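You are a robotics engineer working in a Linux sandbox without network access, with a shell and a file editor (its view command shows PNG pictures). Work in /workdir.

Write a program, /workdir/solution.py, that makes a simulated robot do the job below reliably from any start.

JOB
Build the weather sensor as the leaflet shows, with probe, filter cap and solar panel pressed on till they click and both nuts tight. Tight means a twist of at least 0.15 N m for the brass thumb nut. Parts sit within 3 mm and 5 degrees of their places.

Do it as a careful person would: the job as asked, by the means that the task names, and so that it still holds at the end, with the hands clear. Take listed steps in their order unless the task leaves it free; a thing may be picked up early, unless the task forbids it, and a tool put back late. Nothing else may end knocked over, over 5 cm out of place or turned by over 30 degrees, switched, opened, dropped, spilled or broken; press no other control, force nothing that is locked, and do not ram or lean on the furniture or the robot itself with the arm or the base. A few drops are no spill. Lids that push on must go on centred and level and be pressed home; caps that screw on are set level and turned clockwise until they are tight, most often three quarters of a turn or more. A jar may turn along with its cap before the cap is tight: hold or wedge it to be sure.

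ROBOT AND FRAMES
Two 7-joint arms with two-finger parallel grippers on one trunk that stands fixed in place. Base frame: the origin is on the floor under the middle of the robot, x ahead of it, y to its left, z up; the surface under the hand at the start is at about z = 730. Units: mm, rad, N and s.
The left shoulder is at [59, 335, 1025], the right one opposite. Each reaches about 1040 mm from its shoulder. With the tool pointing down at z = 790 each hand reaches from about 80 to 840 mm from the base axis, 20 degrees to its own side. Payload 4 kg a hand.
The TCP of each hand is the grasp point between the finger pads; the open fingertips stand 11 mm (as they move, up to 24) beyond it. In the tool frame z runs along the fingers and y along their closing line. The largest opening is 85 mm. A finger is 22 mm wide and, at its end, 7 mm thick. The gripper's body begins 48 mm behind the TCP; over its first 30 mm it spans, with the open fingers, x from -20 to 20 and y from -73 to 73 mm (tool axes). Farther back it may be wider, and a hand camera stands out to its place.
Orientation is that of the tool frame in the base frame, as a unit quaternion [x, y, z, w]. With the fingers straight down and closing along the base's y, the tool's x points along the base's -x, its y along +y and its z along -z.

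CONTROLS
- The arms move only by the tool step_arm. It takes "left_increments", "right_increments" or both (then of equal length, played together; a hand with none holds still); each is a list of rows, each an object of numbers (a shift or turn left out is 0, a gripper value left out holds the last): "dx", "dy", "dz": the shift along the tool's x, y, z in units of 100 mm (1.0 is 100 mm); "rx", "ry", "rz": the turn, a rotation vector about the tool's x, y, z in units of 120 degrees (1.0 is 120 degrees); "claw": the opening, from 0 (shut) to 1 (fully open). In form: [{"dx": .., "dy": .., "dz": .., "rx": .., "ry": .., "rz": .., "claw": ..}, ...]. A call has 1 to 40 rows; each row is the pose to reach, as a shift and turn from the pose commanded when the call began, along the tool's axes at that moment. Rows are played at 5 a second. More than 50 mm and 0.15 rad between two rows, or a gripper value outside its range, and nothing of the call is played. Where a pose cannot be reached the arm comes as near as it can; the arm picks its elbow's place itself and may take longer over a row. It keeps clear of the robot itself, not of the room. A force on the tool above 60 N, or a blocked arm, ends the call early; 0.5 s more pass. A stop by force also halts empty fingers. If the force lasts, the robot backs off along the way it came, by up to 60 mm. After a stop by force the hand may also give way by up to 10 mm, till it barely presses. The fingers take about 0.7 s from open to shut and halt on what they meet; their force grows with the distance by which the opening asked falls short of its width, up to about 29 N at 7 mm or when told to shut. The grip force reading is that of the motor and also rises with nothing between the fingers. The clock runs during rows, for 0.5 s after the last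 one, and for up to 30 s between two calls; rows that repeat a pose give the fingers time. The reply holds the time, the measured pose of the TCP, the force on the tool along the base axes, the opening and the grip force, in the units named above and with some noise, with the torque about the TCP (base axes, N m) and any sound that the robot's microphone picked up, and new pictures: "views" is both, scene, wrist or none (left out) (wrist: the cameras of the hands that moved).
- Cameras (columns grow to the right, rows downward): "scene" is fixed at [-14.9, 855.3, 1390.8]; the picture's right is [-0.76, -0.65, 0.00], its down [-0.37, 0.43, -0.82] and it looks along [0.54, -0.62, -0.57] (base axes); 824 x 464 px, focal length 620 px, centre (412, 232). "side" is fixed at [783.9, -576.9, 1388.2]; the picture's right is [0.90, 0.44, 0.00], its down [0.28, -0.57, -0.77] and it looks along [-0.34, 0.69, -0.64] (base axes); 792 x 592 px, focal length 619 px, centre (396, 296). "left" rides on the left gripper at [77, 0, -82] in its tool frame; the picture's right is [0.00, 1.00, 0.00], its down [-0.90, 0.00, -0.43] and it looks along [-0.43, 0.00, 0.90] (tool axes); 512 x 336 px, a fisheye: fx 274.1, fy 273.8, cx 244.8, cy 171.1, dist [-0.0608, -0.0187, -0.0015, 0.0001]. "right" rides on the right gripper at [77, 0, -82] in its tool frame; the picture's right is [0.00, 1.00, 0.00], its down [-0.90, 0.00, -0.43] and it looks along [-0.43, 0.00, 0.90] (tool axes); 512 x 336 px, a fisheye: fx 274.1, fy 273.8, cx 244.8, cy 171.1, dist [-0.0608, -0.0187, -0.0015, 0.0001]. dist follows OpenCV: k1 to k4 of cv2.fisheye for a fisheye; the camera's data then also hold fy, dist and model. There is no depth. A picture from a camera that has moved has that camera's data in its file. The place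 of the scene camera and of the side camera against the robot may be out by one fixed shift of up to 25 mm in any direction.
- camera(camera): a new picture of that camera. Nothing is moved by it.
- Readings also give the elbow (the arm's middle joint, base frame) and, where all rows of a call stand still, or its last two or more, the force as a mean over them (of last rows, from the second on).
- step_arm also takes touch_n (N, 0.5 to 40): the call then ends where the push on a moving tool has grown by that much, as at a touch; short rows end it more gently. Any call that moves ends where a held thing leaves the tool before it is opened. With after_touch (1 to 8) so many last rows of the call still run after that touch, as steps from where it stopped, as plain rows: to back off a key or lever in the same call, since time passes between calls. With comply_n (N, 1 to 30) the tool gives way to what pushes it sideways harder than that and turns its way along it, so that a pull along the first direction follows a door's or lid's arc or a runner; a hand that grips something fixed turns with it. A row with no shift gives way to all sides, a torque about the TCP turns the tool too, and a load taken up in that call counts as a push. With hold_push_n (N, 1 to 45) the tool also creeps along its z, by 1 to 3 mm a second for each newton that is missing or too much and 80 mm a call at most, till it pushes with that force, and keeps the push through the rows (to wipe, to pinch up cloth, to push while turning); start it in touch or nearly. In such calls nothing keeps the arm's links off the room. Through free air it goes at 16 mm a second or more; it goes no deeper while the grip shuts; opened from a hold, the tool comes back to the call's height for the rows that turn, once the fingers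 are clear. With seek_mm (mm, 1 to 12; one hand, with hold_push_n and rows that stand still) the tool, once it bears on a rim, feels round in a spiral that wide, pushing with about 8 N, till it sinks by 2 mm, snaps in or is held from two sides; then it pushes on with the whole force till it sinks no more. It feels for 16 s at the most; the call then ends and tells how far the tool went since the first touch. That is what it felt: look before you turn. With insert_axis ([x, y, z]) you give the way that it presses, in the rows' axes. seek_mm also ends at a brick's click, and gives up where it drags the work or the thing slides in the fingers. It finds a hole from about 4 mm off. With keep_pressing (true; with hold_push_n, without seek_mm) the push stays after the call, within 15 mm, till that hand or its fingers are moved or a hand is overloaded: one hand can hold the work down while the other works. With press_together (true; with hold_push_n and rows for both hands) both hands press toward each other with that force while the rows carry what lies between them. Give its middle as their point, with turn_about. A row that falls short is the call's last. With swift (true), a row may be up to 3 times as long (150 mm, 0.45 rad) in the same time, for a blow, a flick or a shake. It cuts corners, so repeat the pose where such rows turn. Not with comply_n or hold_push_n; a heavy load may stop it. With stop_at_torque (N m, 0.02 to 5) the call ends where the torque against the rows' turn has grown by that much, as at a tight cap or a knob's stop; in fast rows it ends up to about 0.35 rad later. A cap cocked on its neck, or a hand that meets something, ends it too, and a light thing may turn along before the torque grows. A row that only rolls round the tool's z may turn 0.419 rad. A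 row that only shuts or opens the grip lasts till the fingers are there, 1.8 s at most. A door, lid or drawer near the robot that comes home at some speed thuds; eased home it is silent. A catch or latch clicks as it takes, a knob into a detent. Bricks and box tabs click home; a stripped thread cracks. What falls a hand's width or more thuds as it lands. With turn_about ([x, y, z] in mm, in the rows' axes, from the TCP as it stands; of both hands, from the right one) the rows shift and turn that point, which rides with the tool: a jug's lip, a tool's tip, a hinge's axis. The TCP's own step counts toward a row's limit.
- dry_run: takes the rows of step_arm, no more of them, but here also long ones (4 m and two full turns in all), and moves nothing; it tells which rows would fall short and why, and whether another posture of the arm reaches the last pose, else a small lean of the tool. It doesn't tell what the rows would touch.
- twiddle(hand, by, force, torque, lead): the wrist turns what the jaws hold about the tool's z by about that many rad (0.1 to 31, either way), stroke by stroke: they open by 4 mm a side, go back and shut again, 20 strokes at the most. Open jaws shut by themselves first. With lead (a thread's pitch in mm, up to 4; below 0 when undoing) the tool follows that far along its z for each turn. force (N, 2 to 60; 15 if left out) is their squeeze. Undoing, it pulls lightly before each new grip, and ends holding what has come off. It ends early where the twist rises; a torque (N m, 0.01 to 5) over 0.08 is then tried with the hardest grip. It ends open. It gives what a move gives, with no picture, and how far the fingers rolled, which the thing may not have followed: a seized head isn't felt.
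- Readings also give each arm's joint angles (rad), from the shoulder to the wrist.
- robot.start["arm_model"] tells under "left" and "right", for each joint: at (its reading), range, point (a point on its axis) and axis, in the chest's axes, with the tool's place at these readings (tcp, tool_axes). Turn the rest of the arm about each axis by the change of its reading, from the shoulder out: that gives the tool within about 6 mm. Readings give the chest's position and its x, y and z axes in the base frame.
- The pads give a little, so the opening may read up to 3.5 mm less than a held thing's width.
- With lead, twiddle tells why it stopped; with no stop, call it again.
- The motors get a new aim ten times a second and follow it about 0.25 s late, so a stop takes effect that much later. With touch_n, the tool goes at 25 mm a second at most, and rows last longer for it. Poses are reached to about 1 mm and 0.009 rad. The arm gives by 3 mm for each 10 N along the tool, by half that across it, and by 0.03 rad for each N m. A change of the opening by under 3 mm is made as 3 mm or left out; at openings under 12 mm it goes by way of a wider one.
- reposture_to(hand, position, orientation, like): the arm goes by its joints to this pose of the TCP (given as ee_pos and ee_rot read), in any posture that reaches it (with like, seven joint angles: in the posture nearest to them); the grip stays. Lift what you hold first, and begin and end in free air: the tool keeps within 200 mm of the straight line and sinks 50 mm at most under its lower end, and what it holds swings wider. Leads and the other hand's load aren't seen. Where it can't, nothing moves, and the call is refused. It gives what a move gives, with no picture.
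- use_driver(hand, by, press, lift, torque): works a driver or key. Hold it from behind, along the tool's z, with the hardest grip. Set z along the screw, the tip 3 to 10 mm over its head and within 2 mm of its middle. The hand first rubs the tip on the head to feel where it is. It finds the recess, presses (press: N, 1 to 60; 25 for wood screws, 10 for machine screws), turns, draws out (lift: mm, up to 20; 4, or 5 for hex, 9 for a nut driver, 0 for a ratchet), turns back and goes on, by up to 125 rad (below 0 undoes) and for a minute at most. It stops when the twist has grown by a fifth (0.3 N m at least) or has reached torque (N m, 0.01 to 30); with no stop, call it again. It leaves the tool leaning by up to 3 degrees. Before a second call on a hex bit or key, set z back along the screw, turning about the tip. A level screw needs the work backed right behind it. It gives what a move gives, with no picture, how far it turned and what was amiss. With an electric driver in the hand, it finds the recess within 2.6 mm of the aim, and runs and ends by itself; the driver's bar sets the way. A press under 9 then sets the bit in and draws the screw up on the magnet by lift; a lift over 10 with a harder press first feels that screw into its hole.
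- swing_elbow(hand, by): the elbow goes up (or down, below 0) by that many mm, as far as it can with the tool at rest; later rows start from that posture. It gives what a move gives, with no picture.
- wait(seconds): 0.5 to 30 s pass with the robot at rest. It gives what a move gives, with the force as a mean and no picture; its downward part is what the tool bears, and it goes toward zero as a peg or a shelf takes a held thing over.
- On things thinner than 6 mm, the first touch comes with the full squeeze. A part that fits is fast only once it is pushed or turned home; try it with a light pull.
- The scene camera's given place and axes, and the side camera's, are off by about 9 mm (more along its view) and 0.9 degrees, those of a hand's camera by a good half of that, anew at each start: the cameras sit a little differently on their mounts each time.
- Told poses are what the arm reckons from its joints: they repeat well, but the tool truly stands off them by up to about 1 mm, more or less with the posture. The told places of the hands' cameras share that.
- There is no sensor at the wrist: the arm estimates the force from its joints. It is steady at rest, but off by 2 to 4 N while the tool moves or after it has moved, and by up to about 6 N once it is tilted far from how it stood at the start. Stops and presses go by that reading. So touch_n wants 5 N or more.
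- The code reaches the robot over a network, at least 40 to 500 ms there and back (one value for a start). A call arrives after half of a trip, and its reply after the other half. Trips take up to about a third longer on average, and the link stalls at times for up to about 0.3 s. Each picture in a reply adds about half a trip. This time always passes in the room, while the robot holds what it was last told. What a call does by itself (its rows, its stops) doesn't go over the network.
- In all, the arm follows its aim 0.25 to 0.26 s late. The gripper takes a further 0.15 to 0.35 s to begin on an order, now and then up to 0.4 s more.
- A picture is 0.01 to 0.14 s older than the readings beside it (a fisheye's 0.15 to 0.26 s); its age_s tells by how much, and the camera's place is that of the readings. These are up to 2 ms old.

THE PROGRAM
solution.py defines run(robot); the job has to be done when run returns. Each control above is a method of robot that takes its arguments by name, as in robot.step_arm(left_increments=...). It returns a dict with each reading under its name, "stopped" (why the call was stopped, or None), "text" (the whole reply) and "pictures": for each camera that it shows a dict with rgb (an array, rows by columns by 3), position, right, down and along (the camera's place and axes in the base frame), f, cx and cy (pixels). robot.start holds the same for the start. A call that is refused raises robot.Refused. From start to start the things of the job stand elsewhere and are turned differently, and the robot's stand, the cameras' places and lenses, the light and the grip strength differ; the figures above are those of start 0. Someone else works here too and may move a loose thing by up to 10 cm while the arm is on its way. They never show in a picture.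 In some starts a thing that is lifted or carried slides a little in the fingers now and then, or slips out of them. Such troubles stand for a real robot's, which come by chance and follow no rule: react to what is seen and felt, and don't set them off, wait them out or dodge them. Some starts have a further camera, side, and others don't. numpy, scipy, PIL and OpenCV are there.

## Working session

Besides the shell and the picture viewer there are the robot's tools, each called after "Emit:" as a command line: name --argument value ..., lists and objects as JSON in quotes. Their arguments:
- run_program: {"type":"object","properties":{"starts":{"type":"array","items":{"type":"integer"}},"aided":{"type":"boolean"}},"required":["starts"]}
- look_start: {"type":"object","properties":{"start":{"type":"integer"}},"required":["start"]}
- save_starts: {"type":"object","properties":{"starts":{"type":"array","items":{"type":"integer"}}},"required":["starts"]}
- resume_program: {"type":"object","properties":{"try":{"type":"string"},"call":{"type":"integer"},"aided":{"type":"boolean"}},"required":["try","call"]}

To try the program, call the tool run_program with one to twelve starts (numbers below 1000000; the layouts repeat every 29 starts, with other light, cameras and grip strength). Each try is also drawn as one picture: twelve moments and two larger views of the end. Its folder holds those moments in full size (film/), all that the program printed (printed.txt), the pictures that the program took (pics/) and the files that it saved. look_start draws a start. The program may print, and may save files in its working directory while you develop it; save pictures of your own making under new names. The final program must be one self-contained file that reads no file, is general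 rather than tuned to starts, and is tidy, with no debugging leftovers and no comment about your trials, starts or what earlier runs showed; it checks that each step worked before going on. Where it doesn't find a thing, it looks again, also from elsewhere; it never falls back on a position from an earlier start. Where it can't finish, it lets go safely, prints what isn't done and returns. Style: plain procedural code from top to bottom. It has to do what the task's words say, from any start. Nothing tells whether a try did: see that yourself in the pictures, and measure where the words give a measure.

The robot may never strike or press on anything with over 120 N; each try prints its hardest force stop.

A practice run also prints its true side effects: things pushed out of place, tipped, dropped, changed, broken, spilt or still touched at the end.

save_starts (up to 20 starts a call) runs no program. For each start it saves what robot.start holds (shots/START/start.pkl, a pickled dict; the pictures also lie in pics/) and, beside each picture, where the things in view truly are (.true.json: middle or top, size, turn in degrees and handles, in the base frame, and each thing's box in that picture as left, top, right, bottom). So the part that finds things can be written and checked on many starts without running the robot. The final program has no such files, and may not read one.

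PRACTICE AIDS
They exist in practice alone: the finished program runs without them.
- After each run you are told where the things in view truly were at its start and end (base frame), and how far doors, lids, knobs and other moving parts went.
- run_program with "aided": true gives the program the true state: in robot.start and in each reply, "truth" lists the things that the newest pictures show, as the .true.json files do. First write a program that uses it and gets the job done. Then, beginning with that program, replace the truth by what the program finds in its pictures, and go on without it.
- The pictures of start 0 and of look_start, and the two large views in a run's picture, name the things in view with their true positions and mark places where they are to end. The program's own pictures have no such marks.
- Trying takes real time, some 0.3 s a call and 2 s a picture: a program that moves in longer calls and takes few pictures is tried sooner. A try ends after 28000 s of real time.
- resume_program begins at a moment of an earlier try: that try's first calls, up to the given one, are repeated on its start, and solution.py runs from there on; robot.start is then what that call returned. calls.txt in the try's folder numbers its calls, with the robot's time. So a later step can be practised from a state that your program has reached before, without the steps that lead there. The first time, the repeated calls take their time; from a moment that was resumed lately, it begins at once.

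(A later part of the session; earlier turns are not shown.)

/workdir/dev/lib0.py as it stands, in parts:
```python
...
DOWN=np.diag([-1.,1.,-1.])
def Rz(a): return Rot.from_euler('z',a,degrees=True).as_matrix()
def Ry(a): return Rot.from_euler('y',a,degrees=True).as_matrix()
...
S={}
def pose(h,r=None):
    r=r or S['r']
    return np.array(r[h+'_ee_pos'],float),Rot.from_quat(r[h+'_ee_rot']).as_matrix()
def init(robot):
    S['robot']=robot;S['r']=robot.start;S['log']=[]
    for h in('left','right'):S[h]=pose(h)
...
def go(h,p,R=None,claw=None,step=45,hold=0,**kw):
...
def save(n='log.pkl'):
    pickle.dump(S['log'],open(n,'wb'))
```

View /workdir/tmp/a.png

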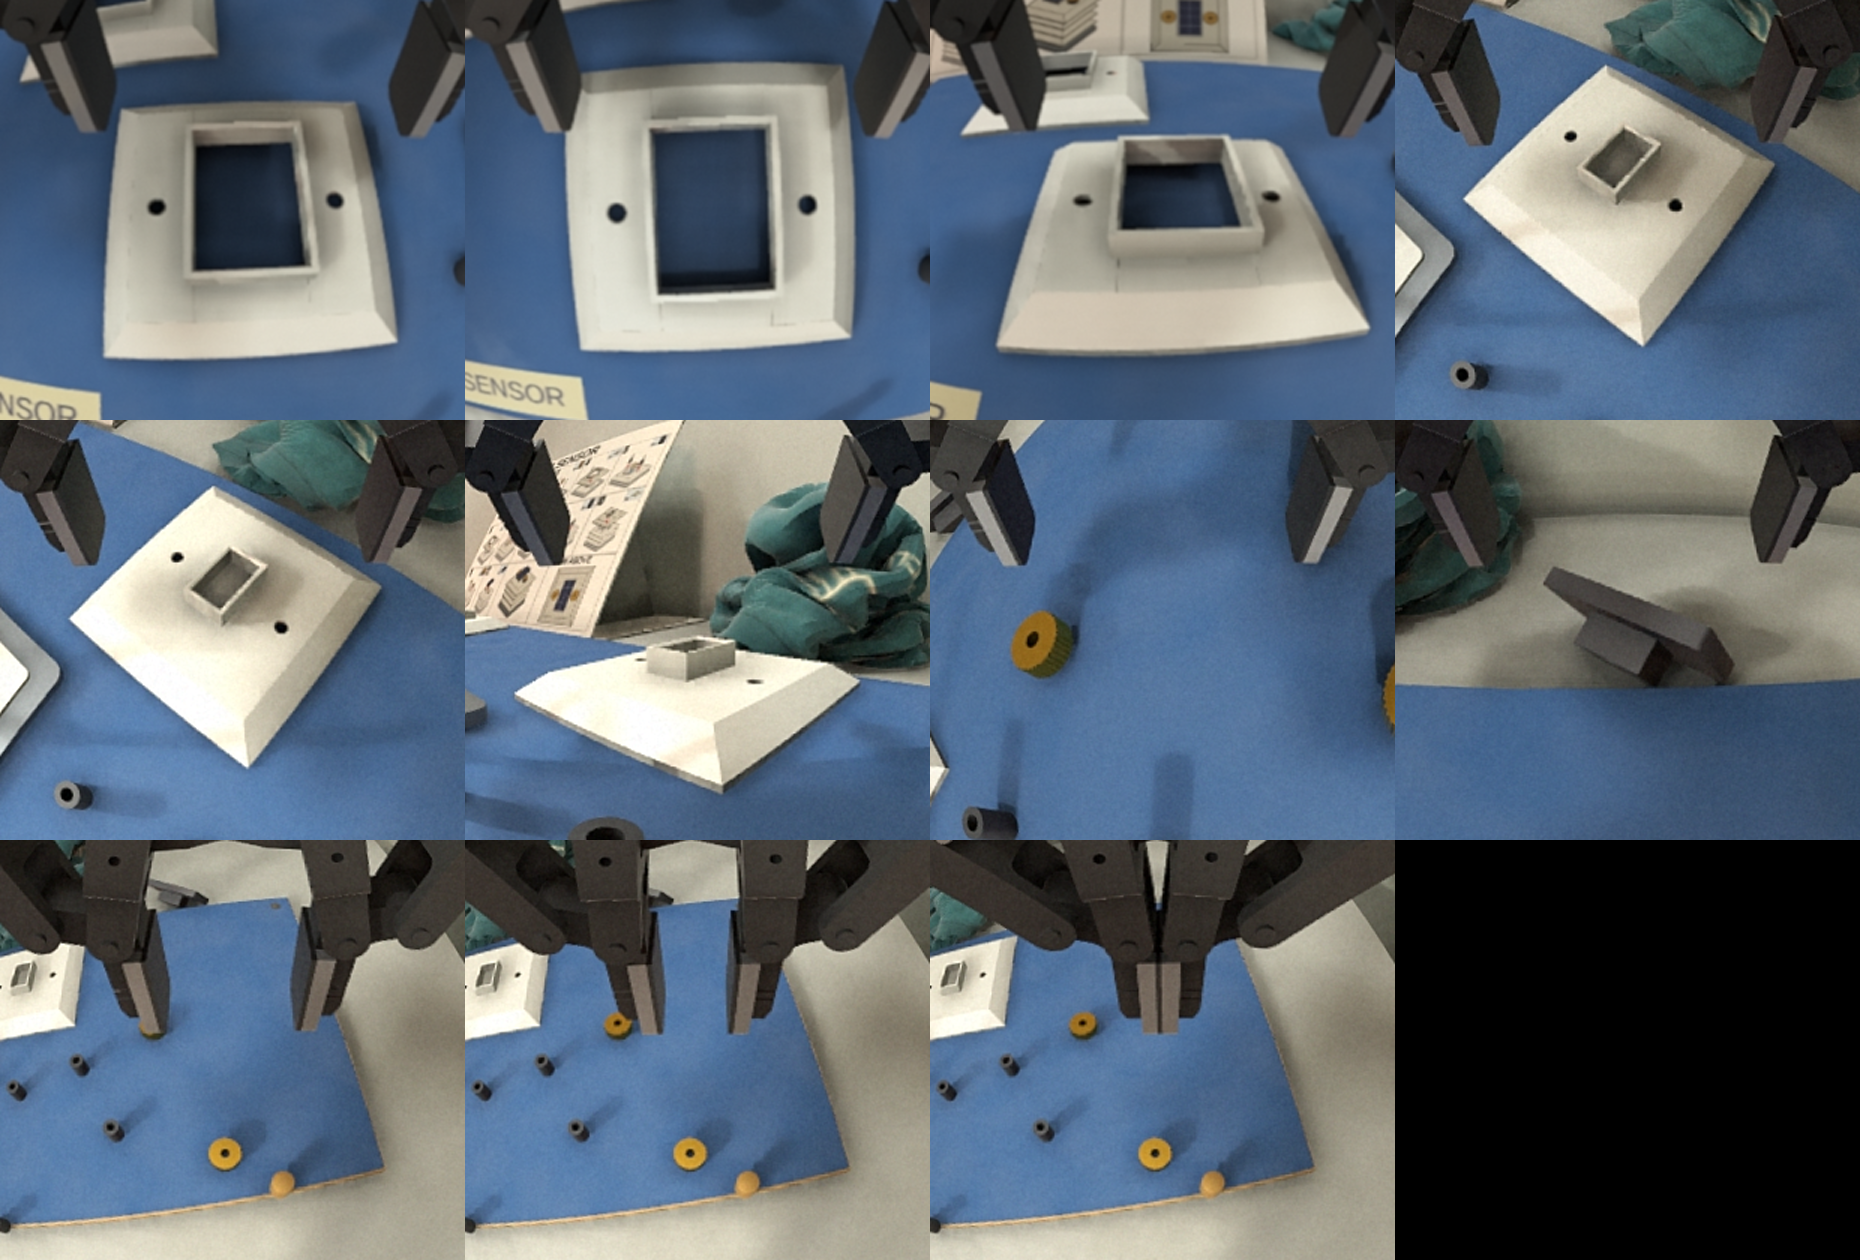

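View /workdir/tmp/b.png

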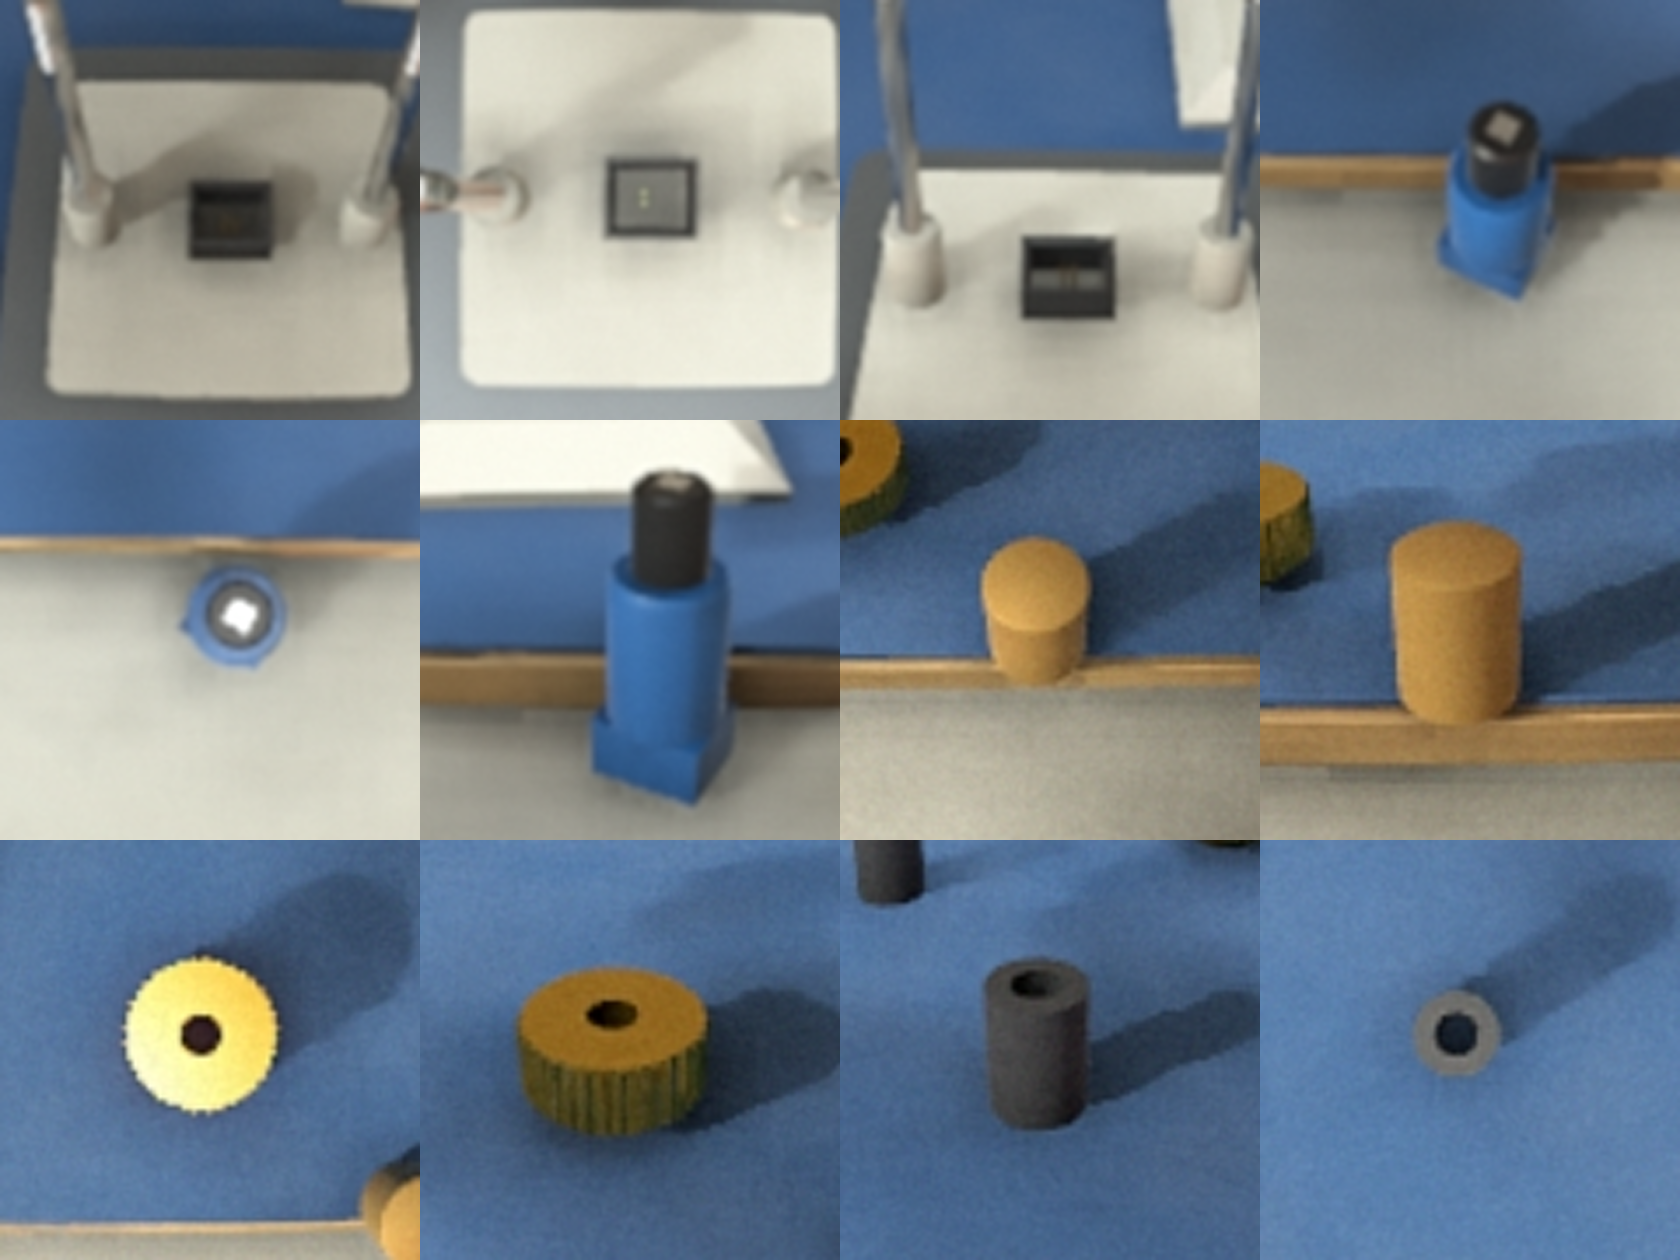

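```bash
cd /workdir; python3 -c "
import pickle,numpy as np
from scipy.spatial.transform import Rotation as Rot
L=pickle.load(open('runs/003_start0/log.pkl','rb'))
out=[]
for tag,h,r,m in L:
    c=r['pictures'][h];p=np.array(m[h+'_ee_pos']);R=Rot.from_quat(m[h+'_ee_rot']).as_matrix()
    C=np.c_[c['right'],c['down'],c['along']]
    out.append(np.r_[R.T@(c['position']-p),(R.T@C)[:,2],(R.T@C)[:,0]])
    if h=='right':print(tag,m['right_joint angles'],m['right_elbow'],[l for l in m['text'].split('\n') if not l.startswith(('left_','right_','chest','time'))])
print(np.mean(out,0).round(4),np.std(out,0).round(4))
for s in range(0,29,4):
    d=pickle.load(open(f'shots/{s}/start.pkl','rb'))
    for h in ('left','right'):
        c=d['pictures'][h];p=np.array(d[h+'_ee_pos']);R=Rot.from_quat(d[h+'_ee_rot']).as_matrix()
        print(s,h,(R.T@(c['position']-p)).round(1),c['f'],c['cx'],c['cy'],c['dist'],d[h+'_joint angles'])
" | cut -c1-420
```

```text
cap [-0.021, 0.745, -0.559, 1.822, 0.56, 0.738, 2.299] [343.0, -342.1, 1335.9] ["right joints allow a turn about the tool's z of: [6.283, -1.222]"]
cap [1.084, 0.782, 0.815, 2.337, 0.808, -0.384, 1.737] [207.0, -67.9, 1319.9] ["right joints allow a turn about the tool's z of: [6.283, -1.92]"]
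nut [0.009, 1.168, -0.719, 1.077, 0.445, 1.485, 2.51] [444.9, -334.1, 1194.0] ["right joints allow a turn about the tool's z of: [6.283, -0.698]"]
nut [1.119, 0.817, 0.808, 2.199, 1.058, -0.302, 1.417] [202.0, -55.1, 1309.0] ["right joints allow a turn about the tool's z of: [6.283, -2.094]"]
spacer [0.874, 0.763, 0.279, 1.932, 1.094, 0.155, 1.367] [252.0, -110.0, 1327.8] ["right joints allow a turn about the tool's z of: [6.283, -1.92]"]
spacer [0.216, 1.285, -0.677, 0.71, 0.41, 1.648, 2.513] [454.9, -250.0, 1146.8] ["right joints allow a turn about the tool's z of: [5.934, -0.698]"]
roof [0.38, 1.381, -1.321, 0.328, 1.272, 1.674, 3.06] [446.1, -186.9, 1111.1] ['right hand out of reach, approached as far as the arm can: row 5 (row 5: joint 7 at its end (1 is at the shoulder); short by 7.0 mm and 0.035 rad)', "right joints allow a turn about the tool's z of: [6.109, 0.0]"]
roof [0.384, 1.408, -1.525, 0.319, 1.473, 1.71, 3.063] [447.9, -186.0, 1098.9] ['right hand out of reach, approached as far as the arm can: row 1 (row 1: joint 7 at its end (1 is at the shoulder); short by 5.0 mm and 0.122 rad)', "right joints allow a turn about the tool's z of: [6.109, 0.0]"]
roof [-0.295, 1.548, -1.403, 1.897, 2.548, 0.993, 1.792] [459.0, -461.9, 1040.1] ["right joints allow a turn about the tool's z of: [5.585, -2.443]"]
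panel [-0.464, 1.733, -1.794, 1.913, 1.967, 1.518, 0.831] [426.1, -528.0, 963.1] ["right joints allow a turn about the tool's z of: [4.189, -2.269]", 'the right upper arm leant on something, up to 51 N', 'hardest press of base, trunk or arm so far: 41 N', 'stops so far: 1', 'stopped in row 4 (right hand): the arm was blocked (upper arm on something outside); the commanded pose is now the measured one']
panel [-0.131, 1.539, -1.595, 1.127, 1.995, 1.332, 2.098] [475.1, -397.0, 1044.8] ["right joints allow a turn about the tool's z of: [5.76, -0.873]", 'hardest press of base, trunk or arm so far: 41 N', 'stops so far: 1']
panel [-0.279, 1.593, -1.702, 1.073, 1.703, 1.152, 3.053] [461.0, -457.9, 1021.1] ['right hand out of reach, approached as far as the arm can: row 7 (row 7: joint 7 at its end (1 is at the shoulder); short by 1.0 mm and 0.157 rad)', "right joints allow a turn about the tool's z of: [6.109, 0.0]", 'hardest press of base, trunk or arm so far: 41 N', 'stops so far: 1']
panel [0.358, 1.503, -1.489, 0.098, 1.812, 1.543, 1.827] [457.1, -193.1, 1060.1] ["right joints allow a turn about the tool's z of: [4.887, -1.222]", 'hardest press of base, trunk or arm so far: 41 N', 'stops so far: 1']
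claw [-0.284, 1.148, -1.737, 1.552, 1.15, 1.731, 1.637] [422.0, -450.0, 1203.1] ["right joints allow a turn about the tool's z of: [6.283, -1.396]", 'hardest press of base, trunk or arm so far: 41 N', 'stops so far: 1']
claw [-0.284, 1.148, -1.737, 1.552, 1.15, 1.731, 1.637] [422.0, -450.0, 1203.1] ["right joints allow a turn about the tool's z of: [6.283, -1.396]", 'hardest press of base, trunk or arm so far: 41 N', 'stops so far: 1']
claw [-0.284, 1.148, -1.737, 1.552, 1.15, 1.731, 1.637] [422.0, -450.0, 1203.1] ["right joints allow a turn about the tool's z of: [6.283, -1.396]", 'hardest press of base, trunk or arm so far: 41 N', 'stops so far: 1']
[ 7.75009e+01  6.88700e-01 -8.14969e+01 -4.30800e-01  5.00000e-04
  9.02500e-01  1.00000e-03  1.00000e+00 -1.00000e-04] [0.3548 0.576  0.5094 0.0014 0.002  0.0006 0.0012 0.     0.0019]
0 left [ 77.3   1.2 -82. ] 274.1 244.8 171.1 [-0.0608 -0.0187 -0.0015  0.0001] [-0.253, 0.525, -0.873, 1.424, 0.401, 1.375, 2.512]
0 right [ 77.4   0.2 -81.3] 274.1 244.8 171.1 [-0.0608 -0.0187 -0.0015  0.0001] [-0.143, 0.316, -0.78, 1.478, 0.222, 1.438, 2.501]
4 left [ 76.5   1.3 -81.7] 274.1 244.8 171.1 [-0.0608 -0.0187 -0.0015  0.0001] [-0.709, 0.522, -1.389, 1.379, 0.515, 1.648, 2.531]
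4 right [ 77.2   0.5 -81. ] 274.1 244.8 171.1 [-0.0608 -0.0187 -0.0015  0.0001] [0.216, 0.344, -0.447, 1.246, 0.145, 1.583, 2.503]
8 left [ 77.1   0.7 -81.9] 274.1 244.8 171.1 [-0.0608 -0.0187 -0.0015  0.0001] [-0.305, 0.445, -0.833, 1.41, 0.328, 1.428, 2.618]
8 right [ 77.3   0.4 -81. ] 274.1 244.8 171.1 [-0.0608 -0.0187 -0.0015  0.0001] [-0.353, 0.312, -1.009, 1.454, 0.264, 1.52, 2.492]
12 left [ 77.5   0.5 -82.1] 274.1 244.8 171.1 [-0.0608 -0.0187 -0.0015  0.0001] [2.358, -0.709, 1.541, 1.597, 0.709, 1.569, 2.313]
12 right [ 77.1  -0.2 -81.3] 274.1 244.8 171.1 [-0.0608 -0.0187 -0.0015  0.0001] [0.689, 0.197, 0.012, 1.356, -0.003, 1.587, 2.466]
16 left [ 76.2   0.5 -81.8] 274.1 244.8 171.1 [-0.0608 -0.0187 -0.0015  0.0001] [0.037, 0.187, -0.4, 1.503, 0.072, 1.466, 2.702]
16 right [ 77.    0.3 -81. ] 274.1 244.8 171.1 [-0.0608 -0.0187 -0.0015  0.0001] [-0.206, 0.476, -0.787, 1.353, 0.335, 1.447, 2.578]
20 left [ 76.1  -1.4 -82.1] 274.1 244.8 171.1 [-0.0608 -0.0187 -0.0015  0.0001] [0.0, 0.311, -0.63, 1.422, 0.183, 1.466, 2.517]
20 right [ 76.6  -0.5 -81.3] 274.1 244.8 171.1 [-0.0608 -0.0187 -0.0015  0.0001] [-0.091, 0.271, -0.684, 1.377, 0.169, 1.552, 2.567]
24 left [ 77.4  -1.1 -82. ] 274.1 244.8 171.1 [-0.0608 -0.0187 -0.0015  0.0001] [0.473, 0.517, 0.942, 1.393, -0.414, 1.438, -2.683]
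24 right [ 76.6  -0.4 -81.2] 274.1 244.8 171.1 [-0.0608 -0.0187 -0.0015  0.0001] [0.71, 0.314, -0.072, 1.45, 0.023, 1.379, 2.358]
28 left [ 76.1   0.4 -81.9] 274.1 244.8 171.1 [-0.0608 -0.0187 -0.0015  0.0001] [0.319, 0.379, -0.361, 1.257, 0.131, 1.529, 2.478]
28 right [ 76.5   0.2 -81.2] 274.1 244.8 171.1 [-0.0608 -0.0187 -0.0015  0.0001] [-0.756, 0.59, -1.375, 1.627, 0.585, 1.414, 2.461]
```

```bash
cd /workdir; python3 -c "
import pickle,numpy as np
for s in range(0,29):
    d=pickle.load(open(f'shots/{s}/start.pkl','rb'))
    print(s,np.round(d['left_joint angles'],1),np.round(d['right_joint angles'],1),np.round(d['left_ee_pos']),np.round(d['right_ee_pos']))
"
cat > dev/kin0.py <<'E'
def forward(arm, q):
    R, t = np.eye(3), np.array([0,0,1024.8])
    pts, axs = [], []
    for point, axis, at, a in zip(arm['point'], arm['axis'], arm['at'], q):
        point=np.array(point);axis=np.array(axis)/np.linalg.norm(axis)
        pts.append(R@point+t); axs.append(R@axis)
        T = cv2.Rodrigues(axis*(a-at))[0]
        t = t+R@(point-T@point); R = R@T
    return R@np.array(arm['tcp'])+t, R@np.array(arm['tool_axes']).T, np.array(pts), np.array(axs)
def solve(arm, h, p, R, q7=None):
    s = 1 if h=='left' else -1
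    wrist = p-310*R[:,2]-np.array([60,335*s,1025])
    az = math.atan2(wrist[1],wrist[0])
    yaw = math.atan2(-R[0,1],R[1,1])
    q = np.array([-s*az,0.8,0,1.3,0,1.0,(math.pi-s*(yaw-az)+math.pi)%(2*math.pi)-math.pi])
    ref=q.copy()
    for i in range(60):
        t,T,pts,axs=forward(arm,q)
        e=np.r_[(p-t)/300,cv2.Rodrigues(R@T.T)[0].ravel()]
        J=np.vstack([np.cross(axs,t-pts).T/300,axs.T])
        J[:,2]=0
        d=J.T@np.linalg.solve(J@J.T+1e-3*np.eye(6),e)
        q=q+d*min(1,0.4/np.abs(d).max())
        if np.linalg.norm(e)<1e-4:break
    return q,np.linalg.norm(e)
E
cat dev/lib0.py dev/kin0.py > tmp/k.py; cat >> tmp/k.py <<'E'
d=pickle.load(open('shots/12/start.pkl','rb'))
L=pickle.load(open('runs/003_start0/log.pkl','rb'))
for tag,h,r,m in L[::4]:
    t,T,pts,axs=forward(d['arm_model'][h],m[h+'_joint angles'])
    print(h,(t-m[h+'_ee_pos']).round(1),np.linalg.norm(pts[3]-pts[1]),np.linalg.norm(pts[5]-pts[3]),np.linalg.norm(t-pts[5]))
for h,s in(('left',1),('right',-1)):
  for yaw in (0,45,90,180,270):
    for p in ([563,135*s,780],[563,500*s,780]):
        q,e=solve(d['arm_model'][h],h,np.array(p),Rz(yaw*s)@DOWN);print(h,yaw,p,q.round(2),round(e,4))
E
python3 tmp/k.py
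```

```text
0 [-0.3  0.5 -0.9  1.4  0.4  1.4  2.5] [-0.1  0.3 -0.8  1.5  0.2  1.4  2.5] [ 504.  202. 1024.] [ 430. -163. 1077.]
1 [ 0.1  0.2 -0.4  1.4  0.1  1.6  2.7] [-0.   0.3 -0.6  1.4  0.2  1.5  2.5] [ 419.  189. 1124.] [ 434. -152. 1100.]
2 [-0.1  0.5 -0.6  1.3  0.3  1.4  2.6] [-0.8  0.5 -1.4  1.4  0.5  1.6  2.5] [ 509.  191. 1047.] [ 458. -294. 1093.]
3 [-0.1  0.3 -0.6  1.5  0.2  1.4  2.6] [-0.6  0.3 -1.3  1.6  0.3  1.5  2.5] [ 425.  175. 1077.] [ 406. -217. 1089.]
4 [-0.7  0.5 -1.4  1.4  0.5  1.6  2.5] [ 0.2  0.3 -0.4  1.2  0.1  1.6  2.5] [ 462.  287. 1110.] [ 446. -113. 1118.]
5 [-0.2  0.3 -0.7  1.6  0.2  1.4  2.6] [ 0.1  0.3 -0.6  1.4  0.2  1.5  2.5] [ 421.  185. 1068.] [ 439. -139. 1094.]
6 [-0.1  0.2 -0.5  1.5  0.1  1.5  2.7] [ 0.3  0.4 -0.4  1.3  0.1  1.5  2.5] [ 418.  192. 1094.] [ 452.  -84. 1086.]
7 [ 2.2 -0.7  1.3  1.5  0.7  1.9  2.3] [ 0.6  0.3 -0.2  1.6  0.   1.3  2.4] [ 433.  328. 1129.] [ 373.  -50. 1029.]
8 [-0.3  0.4 -0.8  1.4  0.3  1.4  2.6] [-0.4  0.3 -1.   1.5  0.3  1.5  2.5] [ 493.  229. 1054.] [ 420. -186. 1103.]
9 [ 0.   0.3 -0.6  1.3  0.2  1.6  2.5] [-0.3  0.3 -0.9  1.4  0.2  1.6  2.6] [ 438.  141. 1119.] [ 416. -196. 1130.]
10 [ 0.2  0.3 -0.4  1.5  0.1  1.4  2.6] [-0.6  0.3 -1.3  1.5  0.3  1.6  2.5] [ 438.  142. 1060.] [ 408. -211. 1113.]
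11 [-0.1  0.2 -0.6  1.5  0.1  1.4  2.6] [-0.2  0.2 -0.7  1.4  0.2  1.6  2.6] [ 420.  188. 1075.] [ 418. -192. 1122.]
12 [ 2.4 -0.7  1.5  1.6  0.7  1.6  2.3] [ 0.7  0.2  0.   1.4 -0.   1.6  2.5] [ 468.  277. 1043.] [ 368.  -78. 1134.]
13 [-0.4  0.4 -0.7  1.5  0.3  1.3  2.7] [-0.1  0.3 -0.7  1.3  0.2  1.6  2.5] [ 476.  263. 1032.] [ 435. -150. 1122.]
14 [ 1.   0.4  1.4  1.5 -0.4  1.6 -2.8] [ 0.6  0.3 -0.1  1.5  0.   1.4  2.4] [ 455.  298. 1104.] [ 374.  -48. 1052.]
15 [-0.1  0.2 -0.6  1.4  0.1  1.5  2.6] [-0.2  0.3 -0.8  1.4  0.2  1.6  2.6] [ 421.  184. 1105.] [ 423. -180. 1120.]
16 [ 0.   0.2 -0.4  1.5  0.1  1.5  2.7] [-0.2  0.5 -0.8  1.4  0.3  1.4  2.6] [ 416.  194. 1097.] [ 504. -203. 1054.]
17 [-0.7  0.5 -1.3  1.5  0.5  1.5  2.6] [ 0.4  0.4 -0.3  1.3  0.1  1.4  2.5] [ 462.  288. 1075.] [ 454.  -74. 1051.]
18 [-0.   0.2 -0.5  1.5  0.1  1.5  2.6] [-0.4  0.3 -1.   1.5  0.3  1.4  2.5] [ 423.  180. 1093.] [ 417. -193. 1079.]
19 [-0.   0.2 -0.5  1.4  0.1  1.5  2.7] [-0.4  0.3 -1.   1.5  0.3  1.4  2.5] [ 420.  188. 1122.] [ 420. -187. 1072.]
20 [ 0.   0.3 -0.6  1.4  0.2  1.5  2.5] [-0.1  0.3 -0.7  1.4  0.2  1.6  2.6] [ 435.  148. 1085.] [ 427. -169. 1117.]
21 [-0.   0.2 -0.5  1.5  0.1  1.5  2.7] [-0.2  0.3 -0.8  1.5  0.2  1.4  2.5] [ 419.  188. 1109.] [ 426. -173. 1069.]
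22 [ 0.   0.3 -0.5  1.5  0.2  1.3  2.6] [-0.2  0.5 -0.8  1.4  0.4  1.4  2.5] [ 432.  157. 1051.] [ 512. -182. 1028.]
23 [ 0.3  0.4 -0.4  1.2  0.1  1.6  2.5] [-0.4  0.5 -1.1  1.4  0.5  1.5  2.5] [ 449.   98. 1120.] [ 493. -230. 1066.]
24 [ 0.5  0.5  0.9  1.4 -0.4  1.4 -2.7] [ 0.7  0.3 -0.1  1.4  0.   1.4  2.4] [ 535.  373. 1035.] [ 375.  -27. 1056.]
25 [-0.5  0.5 -1.2  1.4  0.5  1.5  2.5] [ 0.6  0.2 -0.1  1.4  0.   1.6  2.5] [ 478.  257. 1077.] [ 367.  -82. 1133.]
26 [-0.1  0.2 -0.6  1.4  0.1  1.5  2.6] [-0.7  0.6 -1.3  1.6  0.6  1.4  2.5] [ 424.  179. 1105.] [ 466. -280. 1033.]
27 [ 0.1  0.5 -0.5  1.3  0.2  1.4  2.6] [-0.8  0.6 -1.5  1.5  0.6  1.6  2.5] [ 518.  162. 1037.] [ 448. -308. 1075.]
28 [ 0.3  0.4 -0.4  1.3  0.1  1.5  2.5] [-0.8  0.6 -1.4  1.6  0.6  1.4  2.5] [ 451.   89. 1095.] [ 458. -293. 1024.]
left [-0.  -0.2  0.1] 420.82766647206125 314.43879245874507 309.50020980338945
left [-0.1  0.4 -0.2] 420.8304956562261 314.4388470147251 309.5002054906208
left [-0.4 -0.3 -0.3] 420.83280174133637 314.4346601509657 309.50021381350444
left [ 0.1 -0.  -0.3] 420.85622743757386 314.4364483144143 309.50020471947306
right [ 0.  -0.1 -0.4] 420.8006308620294 314.4205173120781 309.5016317451201
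right [-0.6 -0.5 -0.4] 420.84986722853904 314.41884904842465 309.5016265918946
right [ 0.4 -1.2 -0.1] 420.876258647772 314.41685440072706 309.50162808460993
right [-0.7  0.4  0.2] 420.8899800622539 314.4191670080259 309.5016171055701
left 0 [563, 135, 780] [0.37 0.84 0.   1.5  0.   0.81 2.77] 0.0
left 0 [563, 500, 780] [-0.33  0.82  0.    1.53  0.    0.79 -2.81] 0.0
left 45 [563, 135, 780] [0.37 0.84 0.   1.5  0.   0.81 1.99] 0.0
left 45 [563, 500, 780] [-0.33  0.82  0.    1.53  0.    0.79  2.68] 0.0
left 90 [563, 135, 780] [0.37 0.84 0.   1.5  0.   0.81 1.2 ] 0.0
left 90 [563, 500, 780] [-0.33  0.82  0.    1.53  0.    0.79  1.9 ] 0.0
left 180 [563, 135, 780] [ 0.37  0.84  0.    1.5   0.    0.81 -0.37] 0.0
left 180 [563, 500, 780] [-0.33  0.82  0.    1.53  0.    0.79  0.33] 0.0
left 270 [563, 135, 780] [ 0.37  0.84  0.    1.5   0.    0.81 -1.94] 0.0
left 270 [563, 500, 780] [-0.33  0.82  0.    1.53  0.    0.79 -1.24] 0.0
right 0 [563, -135, 780] [ 0.37  0.84  0.    1.5  -0.    0.81  2.77] 0.0
right 0 [563, -500, 780] [-0.33  0.82  0.    1.53 -0.    0.79 -2.81] 0.0
right 45 [563, -135, 780] [ 0.37  0.84  0.    1.5  -0.    0.81  1.99] 0.0
right 45 [563, -500, 780] [-0.33  0.82  0.    1.53 -0.    0.79  2.68] 0.0
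right 90 [563, -135, 780] [ 0.37  0.84  0.    1.5  -0.    0.81  1.2 ] 0.0
right 90 [563, -500, 780] [-0.33  0.82  0.    1.53 -0.    0.79  1.9 ] 0.0
right 180 [563, -135, 780] [ 0.37  0.84  0.    1.5  -0.    0.81 -0.37] 0.0
right 180 [563, -500, 780] [-0.33  0.82  0.    1.53 -0.    0.79  0.33] 0.0
right 270 [563, -135, 780] [ 0.37  0.84  0.    1.5  -0.    0.81 -1.94] 0.0
right 270 [563, -500, 780] [-0.33  0.82  0.    1.53 -0.    0.79 -1.24] 0.0
```

```bash
cd /workdir; cat dev/lib0.py dev/kin0.py > solution.py; cat >> solution.py <<'E'
def extra(r): return [l for l in r['text'].split('\n') if not l.startswith(('left_','right_','chest','time')) and 'joints allow' not in l]
def jump(h,p,R):
    q,e=solve(S['robot'].start['arm_model'][h],h,np.array(p,float),R)
    if e>1e-3 or abs(q[6])>3.0 or abs(q[5])>2.0 or q[3]>2.5: print('skip',h,np.round(p),q.round(2),e);return None
    t=time.time()
    try:r=S['robot'].reposture_to(hand=h,position=[float(v) for v in p],orientation=[float(v) for v in Rot.from_matrix(R).as_quat()],like=[float(v) for v in q])
    except S['robot'].Refused as x: print('refused',x);return None
    S['r']=r;S[h]=(np.array(p,float),R);a,A=pose(h)
    print('jump',h,np.round(p),'err',np.round(a-p,2),np.round(Rot.from_matrix(A@R.T).as_rotvec(),4),'dq',np.round(r[h+'_joint angles']-q,2),'t',r['time'],round(time.time()-t,1),extra(r))
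    return r
def look(h,target,dist,az,el,tag):
    R=Rz(az)@Ry(-(90-el-25.5))@DOWN
    along=R@np.array([-0.43,0,0.903])
    c=np.array(target)-along*dist
    p=c-R@np.array([77,0,-82.])
    a,A=pose(h)
    if a[2]<930: go(h,[a[0],a[1],940])
    if jump(h,[p[0],p[1],max(p[2],940)],R) is None: return
    t=time.time()
    r=go(h,p,R,hold=2,views='wrist');print('real',time.time()-t)
    S['log'].append((tag,h,r,r))
def run(robot):
    init(robot)
    T=robot.start['truth']
    def at(n,i=0): return np.array([t for t in T if t['name']==n][i]['centre'])
    S['log'].append(('start','left',robot.start,robot.start))
    jump('right',[350,-380,1100],Rz(-90)@DOWN)
    jump('left',[450,250,1050],Rz(90)@DOWN)
    f=at('shield foot')
    for az in (10,90,180,270): look('left',[f[0],f[1],785],185,az,64.5,'foot')
    look('left',[f[0],f[1],760],140,180,90,'foot') if 0 else None
    look('left',[f[0],f[1],810],170,10,25,'foot')
    p=np.array([f[0],f[1],900.])
    go('left',p+[0,0,40]);jump('left',p+[0,0,40],Rz(90)@DOWN);go('left',p)
    for d in ([0.3,0,0],)*4+([-0.3,0,0],)*4+([0,0.3,0],)*4+([0,-0.3,0],)*4+([0,0,-5],)*2+([0,0,5],)*2+([0,0,0],)*2:
        p=p+d;go('left',p,hold=1)
    for az in (10,90,180,270): look('left',at('humidity probe'),150,az,55,'probe')
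    for az in (30,120,210): look('left',at('louvre plate'),175,az,64.5,'plate')
    a,A=pose('left');go('left',[a[0],a[1],1000]);jump('left',[350,380,1100],Rz(90)@DOWN)
    for az in (-10,-90,-180,-270): look('right',at('solar panel'),150,az,55,'panel')
    look('right',at('solar panel'),150,-30,25,'panel')
    for az in (0,-45,-90): look('right',at('shield roof'),185,az,60,'roof')
    look('right',at('brass thumb nut',1),150,-10,25,'nut')
    look('right',at('filter cap'),140,-90,60,'cap')
    look('right',at('filter cap'),140,-200,60,'cap')
    save()
E
```

```text
(no output)
```

Emit:
run_program --starts '[2,7]' --aided true

```text
start 2: the program ran to its end; ended at 248 s after 87 calls; force stops 0; side effects: none; picture: runs/004_start2/film.png
truly, at the start (base frame, mm): shield foot middle [563.0, 85.0, 794.0], turned -90.0 degrees; louvre plate middle [663.0, 256.0, 752.0], turned -25.0 degrees; louvre spacer middle [408.0, 81.0, 739.0], turned -147.0 degrees; louvre spacer middle [655.0, 160.0, 750.0], turned 33.0 degrees; louvre plate middle [488.0, 368.0, 752.0], turned 5.0 degrees; louvre spacer middle [480.0, 148.0, 750.0], turned 132.0 degrees; louvre spacer middle [576.0, -108.0, 750.0], turned -57.0 degrees; louvre plate middle [686.0, 453.0, 752.0], turned -2.0 degrees; louvre spacer middle [465.0, -135.0, 750.0], turned -2.0 degrees; louvre spacer middle [492.0, -234.0, 750.0], turned -107.0 degrees; shield roof middle [704.0, -15.0, 754.0], turned -93.0 degrees; humidity probe middle [446.0, 284.0, 752.0], turned -159.0 degrees; filter cap middle [572.0, -183.0, 751.0], turned -61.0 degrees; brass thumb nut middle [432.0, -117.0, 737.0], turned 84.0 degrees; brass thumb nut middle [614.0, -210.0, 748.0], turned -90.0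 degrees; solar panel middle [743.0, -221.0, 752.0], turned -146.0 degrees
truly, at the end (base frame, mm): shield foot middle [563.0, 85.0, 794.0], turned -90.0 degrees; louvre plate middle [663.0, 256.0, 752.0], turned -25.0 degrees; louvre spacer middle [408.0, 81.0, 739.0], turned -147.0 degrees; louvre spacer middle [655.0, 160.0, 750.0], turned 33.0 degrees; louvre plate middle [488.0, 368.0, 752.0], turned 5.0 degrees; louvre spacer middle [480.0, 148.0, 750.0], turned 132.0 degrees; louvre spacer middle [576.0, -108.0, 750.0], turned -57.0 degrees; louvre plate middle [686.0, 453.0, 752.0], turned -2.0 degrees; louvre spacer middle [465.0, -135.0, 750.0], turned -2.0 degrees; louvre spacer middle [492.0, -234.0, 750.0], turned -107.0 degrees; shield roof middle [704.0, -15.0, 754.0], turned -93.0 degrees; humidity probe middle [446.0, 284.0, 752.0], turned -159.0 degrees; filter cap middle [572.0, -183.0, 751.0], turned -61.0 degrees; brass thumb nut middle [432.0, -117.0, 737.0], turned 84.0 degrees; brass thumb nut middle [614.0, -210.0, 748.0], turned -90.0 degrees; solar panel middle [743.0, -221.0, 752.0], turned -146.0 degrees
 -0.03  2.18 -0.16] 0.11302731954087723
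jump right [ 743. -217.  940.] err [ 0.1  -0.31  0.5 ] [-0.0015 -0.006   0.0038] dq [ 0.01 -0.01  0.04  0.02 -0.03 -0.01  0.01] t 195.8 11.6 []
go right [ 743.  -217.5  806.8] err [ 0.   -0.41  0.22] [-0.0015  0.0004 -0.0042] t 197.7 None [0.1, -0.7, -0.8] 85.2
real 4.065994739532471
go right [ 743.  -217.9  940. ] err [-0.3 -0.3  0.3] [-0.0045 -0.0023 -0.0059] t 199.3 None [0.5, -1.0, -2.5] 85.2
jump right [ 722. -209.  940.] err [ 0.29 -0.08  0.1 ] [ 0.0006  0.0025 -0.0032] dq [-0.02  0.   -0.03 -0.01  0.01  0.02 -0.01] t 209.8 12.1 []
go right [ 721.9 -208.8  801.2] err [-0.01  0.32 -0.19] [ 0.0006  0.0025 -0.0032] t 211.8 None [-0.7, -1.3, -2.2] 85.2
real 4.372719764709473
go right [ 721.9 -208.5  940. ] err [-0.4  0.   0.5] [-0.0005  0.0009 -0.0012] t 213.6 None [-0.5, -0.4, -2.6] 85.2
jump right [695. -15. 940.] err [-0.28  0.4   0.4 ] [-0.0041 -0.0035  0.0018] dq [ 0.   -0.   -0.01  0.01  0.02 -0.01 -0.  ] t 217.6 4.7 []
go right [694.8 -15.  838.6] err [-0.38  0.3  -0.59] [-0.0041 -0.0015  0.0018] t 219.4 None [-0.5, 0.6, -1.0] 85.2
real 3.3194994926452637
go right [694.4 -14.7 940. ] err [-0.5 -0.5 -0.1] [-0.002  -0.0035 -0.0001] t 221.0 None [-1.1, -0.7, 0.2] 85.2
skip right [697.  -8. 940.] [ 0.5   1.31  0.   -0.1   0.08  1.91  1.89] 0.020115255791965943
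skip right [704.  -6. 940.] [ 0.49  1.4   0.   -0.3   0.07  2.06  1.11] 0.09664023984051805
jump right [ 590. -206.  940.] err [0.08 0.37 0.1 ] [-0.0032 -0.0027 -0.001 ] dq [ 0.    0.   -0.    0.    0.01  0.01 -0.01] t 226.2 6.3 []
go right [ 590.  -205.8  797.2] err [-0.02 -0.13 -0.29] [-0.003  -0.0008 -0.0011] t 228.7 None [-0.2, -0.5, -2.5] 85.2
real 3.909308433532715
go right [ 590.  -205.9  940. ] err [-0.4  0.4  0.3] [-0.0032 -0.0027 -0.001 ] t 230.8 None [-0.7, -1.6, -1.8] 85.2
jump right [ 572. -196.  940.] err [-0.2  -0.14 -0.1 ] [ 0.0022  0.     -0.    ] dq [-0.01 -0.   -0.02  0.    0.01 -0.   -0.01] t 235.3 6.1 []
go right [ 572.  -196.3  796.6] err [-0.3  -0.14  0.1 ] [ 0.0022  0.     -0.    ] t 237.3 None [-0.2, 0.4, -0.9] 85.2
real 4.34882116317749
go right [ 571.7 -196.4  940. ] err [-0.3 -0.1  0.4] [ 0.0036 -0.0014  0.0001] t 239.3 None [-0.8, -0.9, -1.0] 85.2
jump right [ 560. -178.  940.] err [-0.34 -0.04  0.3 ] [ 0.0041 -0.0021  0.0008] dq [ 0.   -0.    0.01  0.01 -0.01 -0.    0.01] t 245.6 6.9 []
go right [ 559.5 -178.5  796.6] err [-0.04 -0.54 -0.  ] [-0.0011  0.0029  0.0011] t 247.6 None [-0.4, -0.2, 1.0] 85.2
real 3.6413254737854004

start 7: the program ran to its end; ended at 176 s after 72 calls; force stops 0; side effects: none; picture: runs/004_start7/film.png
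truly, at the start (base frame, mm): shield foot middle [613.0, 185.0, 794.0], turned -90.0 degrees; louvre plate middle [613.0, 360.0, 752.0], turned -87.0 degrees; louvre spacer middle [480.0, 135.0, 739.0], turned 89.0 degrees; louvre spacer middle [696.0, 178.0, 750.0], turned 114.0 degrees; louvre plate middle [553.0, 587.0, 750.0], turned -102.0 degrees; louvre spacer middle [551.0, -100.0, 750.0], turned -139.0 degrees; louvre spacer middle [707.0, 246.0, 750.0], turned 52.0 degrees; louvre plate middle [753.0, 435.0, 752.0], turned -85.0 degrees; louvre spacer middle [549.0, 69.0, 750.0], turned 92.0 degrees; louvre spacer middle [521.0, 132.0, 750.0], turned -166.0 degrees; shield roof middle [753.0, 85.0, 754.0], turned -93.0 degrees; humidity probe middle [481.0, 374.0, 752.0], turned 1.0 degrees; filter cap middle [483.0, 176.0, 740.0], turned -100.0 degrees; brass thumb nut middle [484.0, 37.0, 737.0], turned -16.0 degrees; brass thumb nut middle [603.0, -150.0, 748.0], turned -155.0 degrees; solar panel middle [801.0, -136.0, 752.0], turned -161.0 degrees
truly, at the end (base frame, mm): shield foot middle [613.0, 185.0, 794.0], turned -90.0 degrees; louvre plate middle [613.0, 360.0, 752.0], turned -87.0 degrees; louvre spacer middle [480.0, 135.0, 739.0], turned 89.0 degrees; louvre spacer middle [696.0, 178.0, 750.0], turned 114.0 degrees; louvre plate middle [553.0, 587.0, 750.0], turned -102.0 degrees; louvre spacer middle [551.0, -100.0, 750.0], turned -139.0 degrees; louvre spacer middle [707.0, 246.0, 750.0], turned 52.0 degrees; louvre plate middle [753.0, 435.0, 752.0], turned -85.0 degrees; louvre spacer middle [549.0, 69.0, 750.0], turned 92.0 degrees; louvre spacer middle [521.0, 132.0, 750.0], turned -166.0 degrees; shield roof middle [753.0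, 85.0, 754.0], turned -93.0 degrees; humidity probe middle [481.0, 374.0, 752.0], turned 1.0 degrees; filter cap middle [483.0, 176.0, 740.0], turned -100.0 degrees; brass thumb nut middle [484.0, 37.0, 737.0], turned -16.0 degrees; brass thumb nut middle [603.0, -150.0, 748.0], turned -155.0 degrees; solar panel middle [801.0, -136.0, 752.0], turned -161.0 degrees
 [611.5 359.1 828. ] err [ 0.32 -0.02 -0.33] [-0.0019 -0.0005 -0.0016] t 136.9 None [-0.6, -0.6, 0.1] 85.3
real 3.407402992248535
go left [ 611.8  359.1 1000. ] err [-0.2  0.5  0.5] [-0.0009 -0.0044 -0.0016] t 138.5 None [0.8, -0.8, 0.2] 85.3
jump left [ 350  380 1100] err [ 0.   0.5 -0.1] [ 0.0042  0.0014 -0.0014] dq [-0.04  0.   -0.04 -0.    0.    0.    0.  ] t 145.8 7.6 []
skip right [ 804. -137.  940.] [ 0.28  1.4   0.   -0.3   0.07  1.88  2.71] 0.06697795970603584
skip right [ 801. -140.  940.] [ 0.31  1.42  0.   -0.3   0.16  2.04  1.32] 0.23118862768978488
skip right [ 797. -136.  940.] [ 0.24  1.43  0.   -0.3  -0.04  2.13 -0.26] 0.3260016402857725
skip right [ 801. -132.  940.] [ 0.19  1.41  0.   -0.3  -0.16  1.97 -1.83] 0.16066624019894554
jump right [ 780. -124.  940.] err [ 0.59  0.12 -0.4 ] [ 0.0019  0.0002 -0.0024] dq [-0.    0.   -0.01 -0.01  0.    0.01 -0.  ] t 149.2 4.2 []
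go right [ 779.9 -123.8  801.2] err [-0.21  0.02 -0.19] [ 0.0026  0.     -0.0042] t 151.1 None [-1.1, -1.6, 0.9] 85.3
real 3.134653091430664
go right [ 779.7 -123.8  940. ] err [-0.3 -0.8 -0.7] [ 0.0031  0.0045 -0.0022] t 152.7 None [-1.1, -1.2, 0.4] 85.3
skip right [744.  85. 940.] [ 0.56  1.42  0.   -0.3   0.04  1.92  2.6 ] 0.23011951414091084
skip right [746.  92. 940.] [ 0.58  1.42  0.   -0.3   0.07  1.96  1.81] 0.29136486980577136
skip right [753.  94. 940.] [ 0.57  1.43  0.   -0.3   0.06  2.    1.02] 0.36481586449355274
jump right [ 579. -146.  940.] err [ 0.38 -0.13  0.9 ] [ 0.0026 -0.0013  0.001 ] dq [ 0.01 -0.    0.01  0.   -0.   -0.01  0.  ] t 156.1 3.3 []
go right [ 579.  -145.8  797.2] err [ 0.18  0.27 -0.49] [ 0.0007 -0.0012  0.0003] t 158.2 None [-1.4, -0.6, 1.5] 85.3
real 4.049201488494873
go right [ 579.2 -145.5  940. ] err [-0.7  0.  -0.3] [ 0.0008 -0.0005  0.0004] t 159.9 None [-2.1, -0.1, 0.1] 85.3
jump right [483. 163. 940.] err [-0.2   0.16  0.5 ] [-0.0007 -0.0001 -0.0014] dq [-0.01 -0.   -0.02 -0.    0.02 -0.   -0.01] t 164.2 4.9 []
go right [483.  162.7 785.6] err [ 0.    0.06 -0.4 ] [-0.0007 -0.0001 -0.0014] t 166.2 None [1.1, -0.5, 0.4] 85.3
real 2.8927621841430664
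go right [483.  162.8 940. ] err [-0.2 -0.9  0.2] [ 0.0021 -0.0001 -0.0014] t 167.8 None [-0.3, -1.6, 0.1] 85.3
jump right [471. 181. 940.] err [ 0.26  0.06 -0.2 ] [-0.0015  0.001  -0.0009] dq [ 0.01  0.    0.04 -0.   -0.03  0.    0.01] t 174.1 7.2 []
go right [470.5 180.5 785.6] err [-0.14 -0.44 -0.2 ] [-0.0015  0.001  -0.0009] t 176.0 None [0.6, -0.6, -0.1] 85.3
real 4.130058288574219
```

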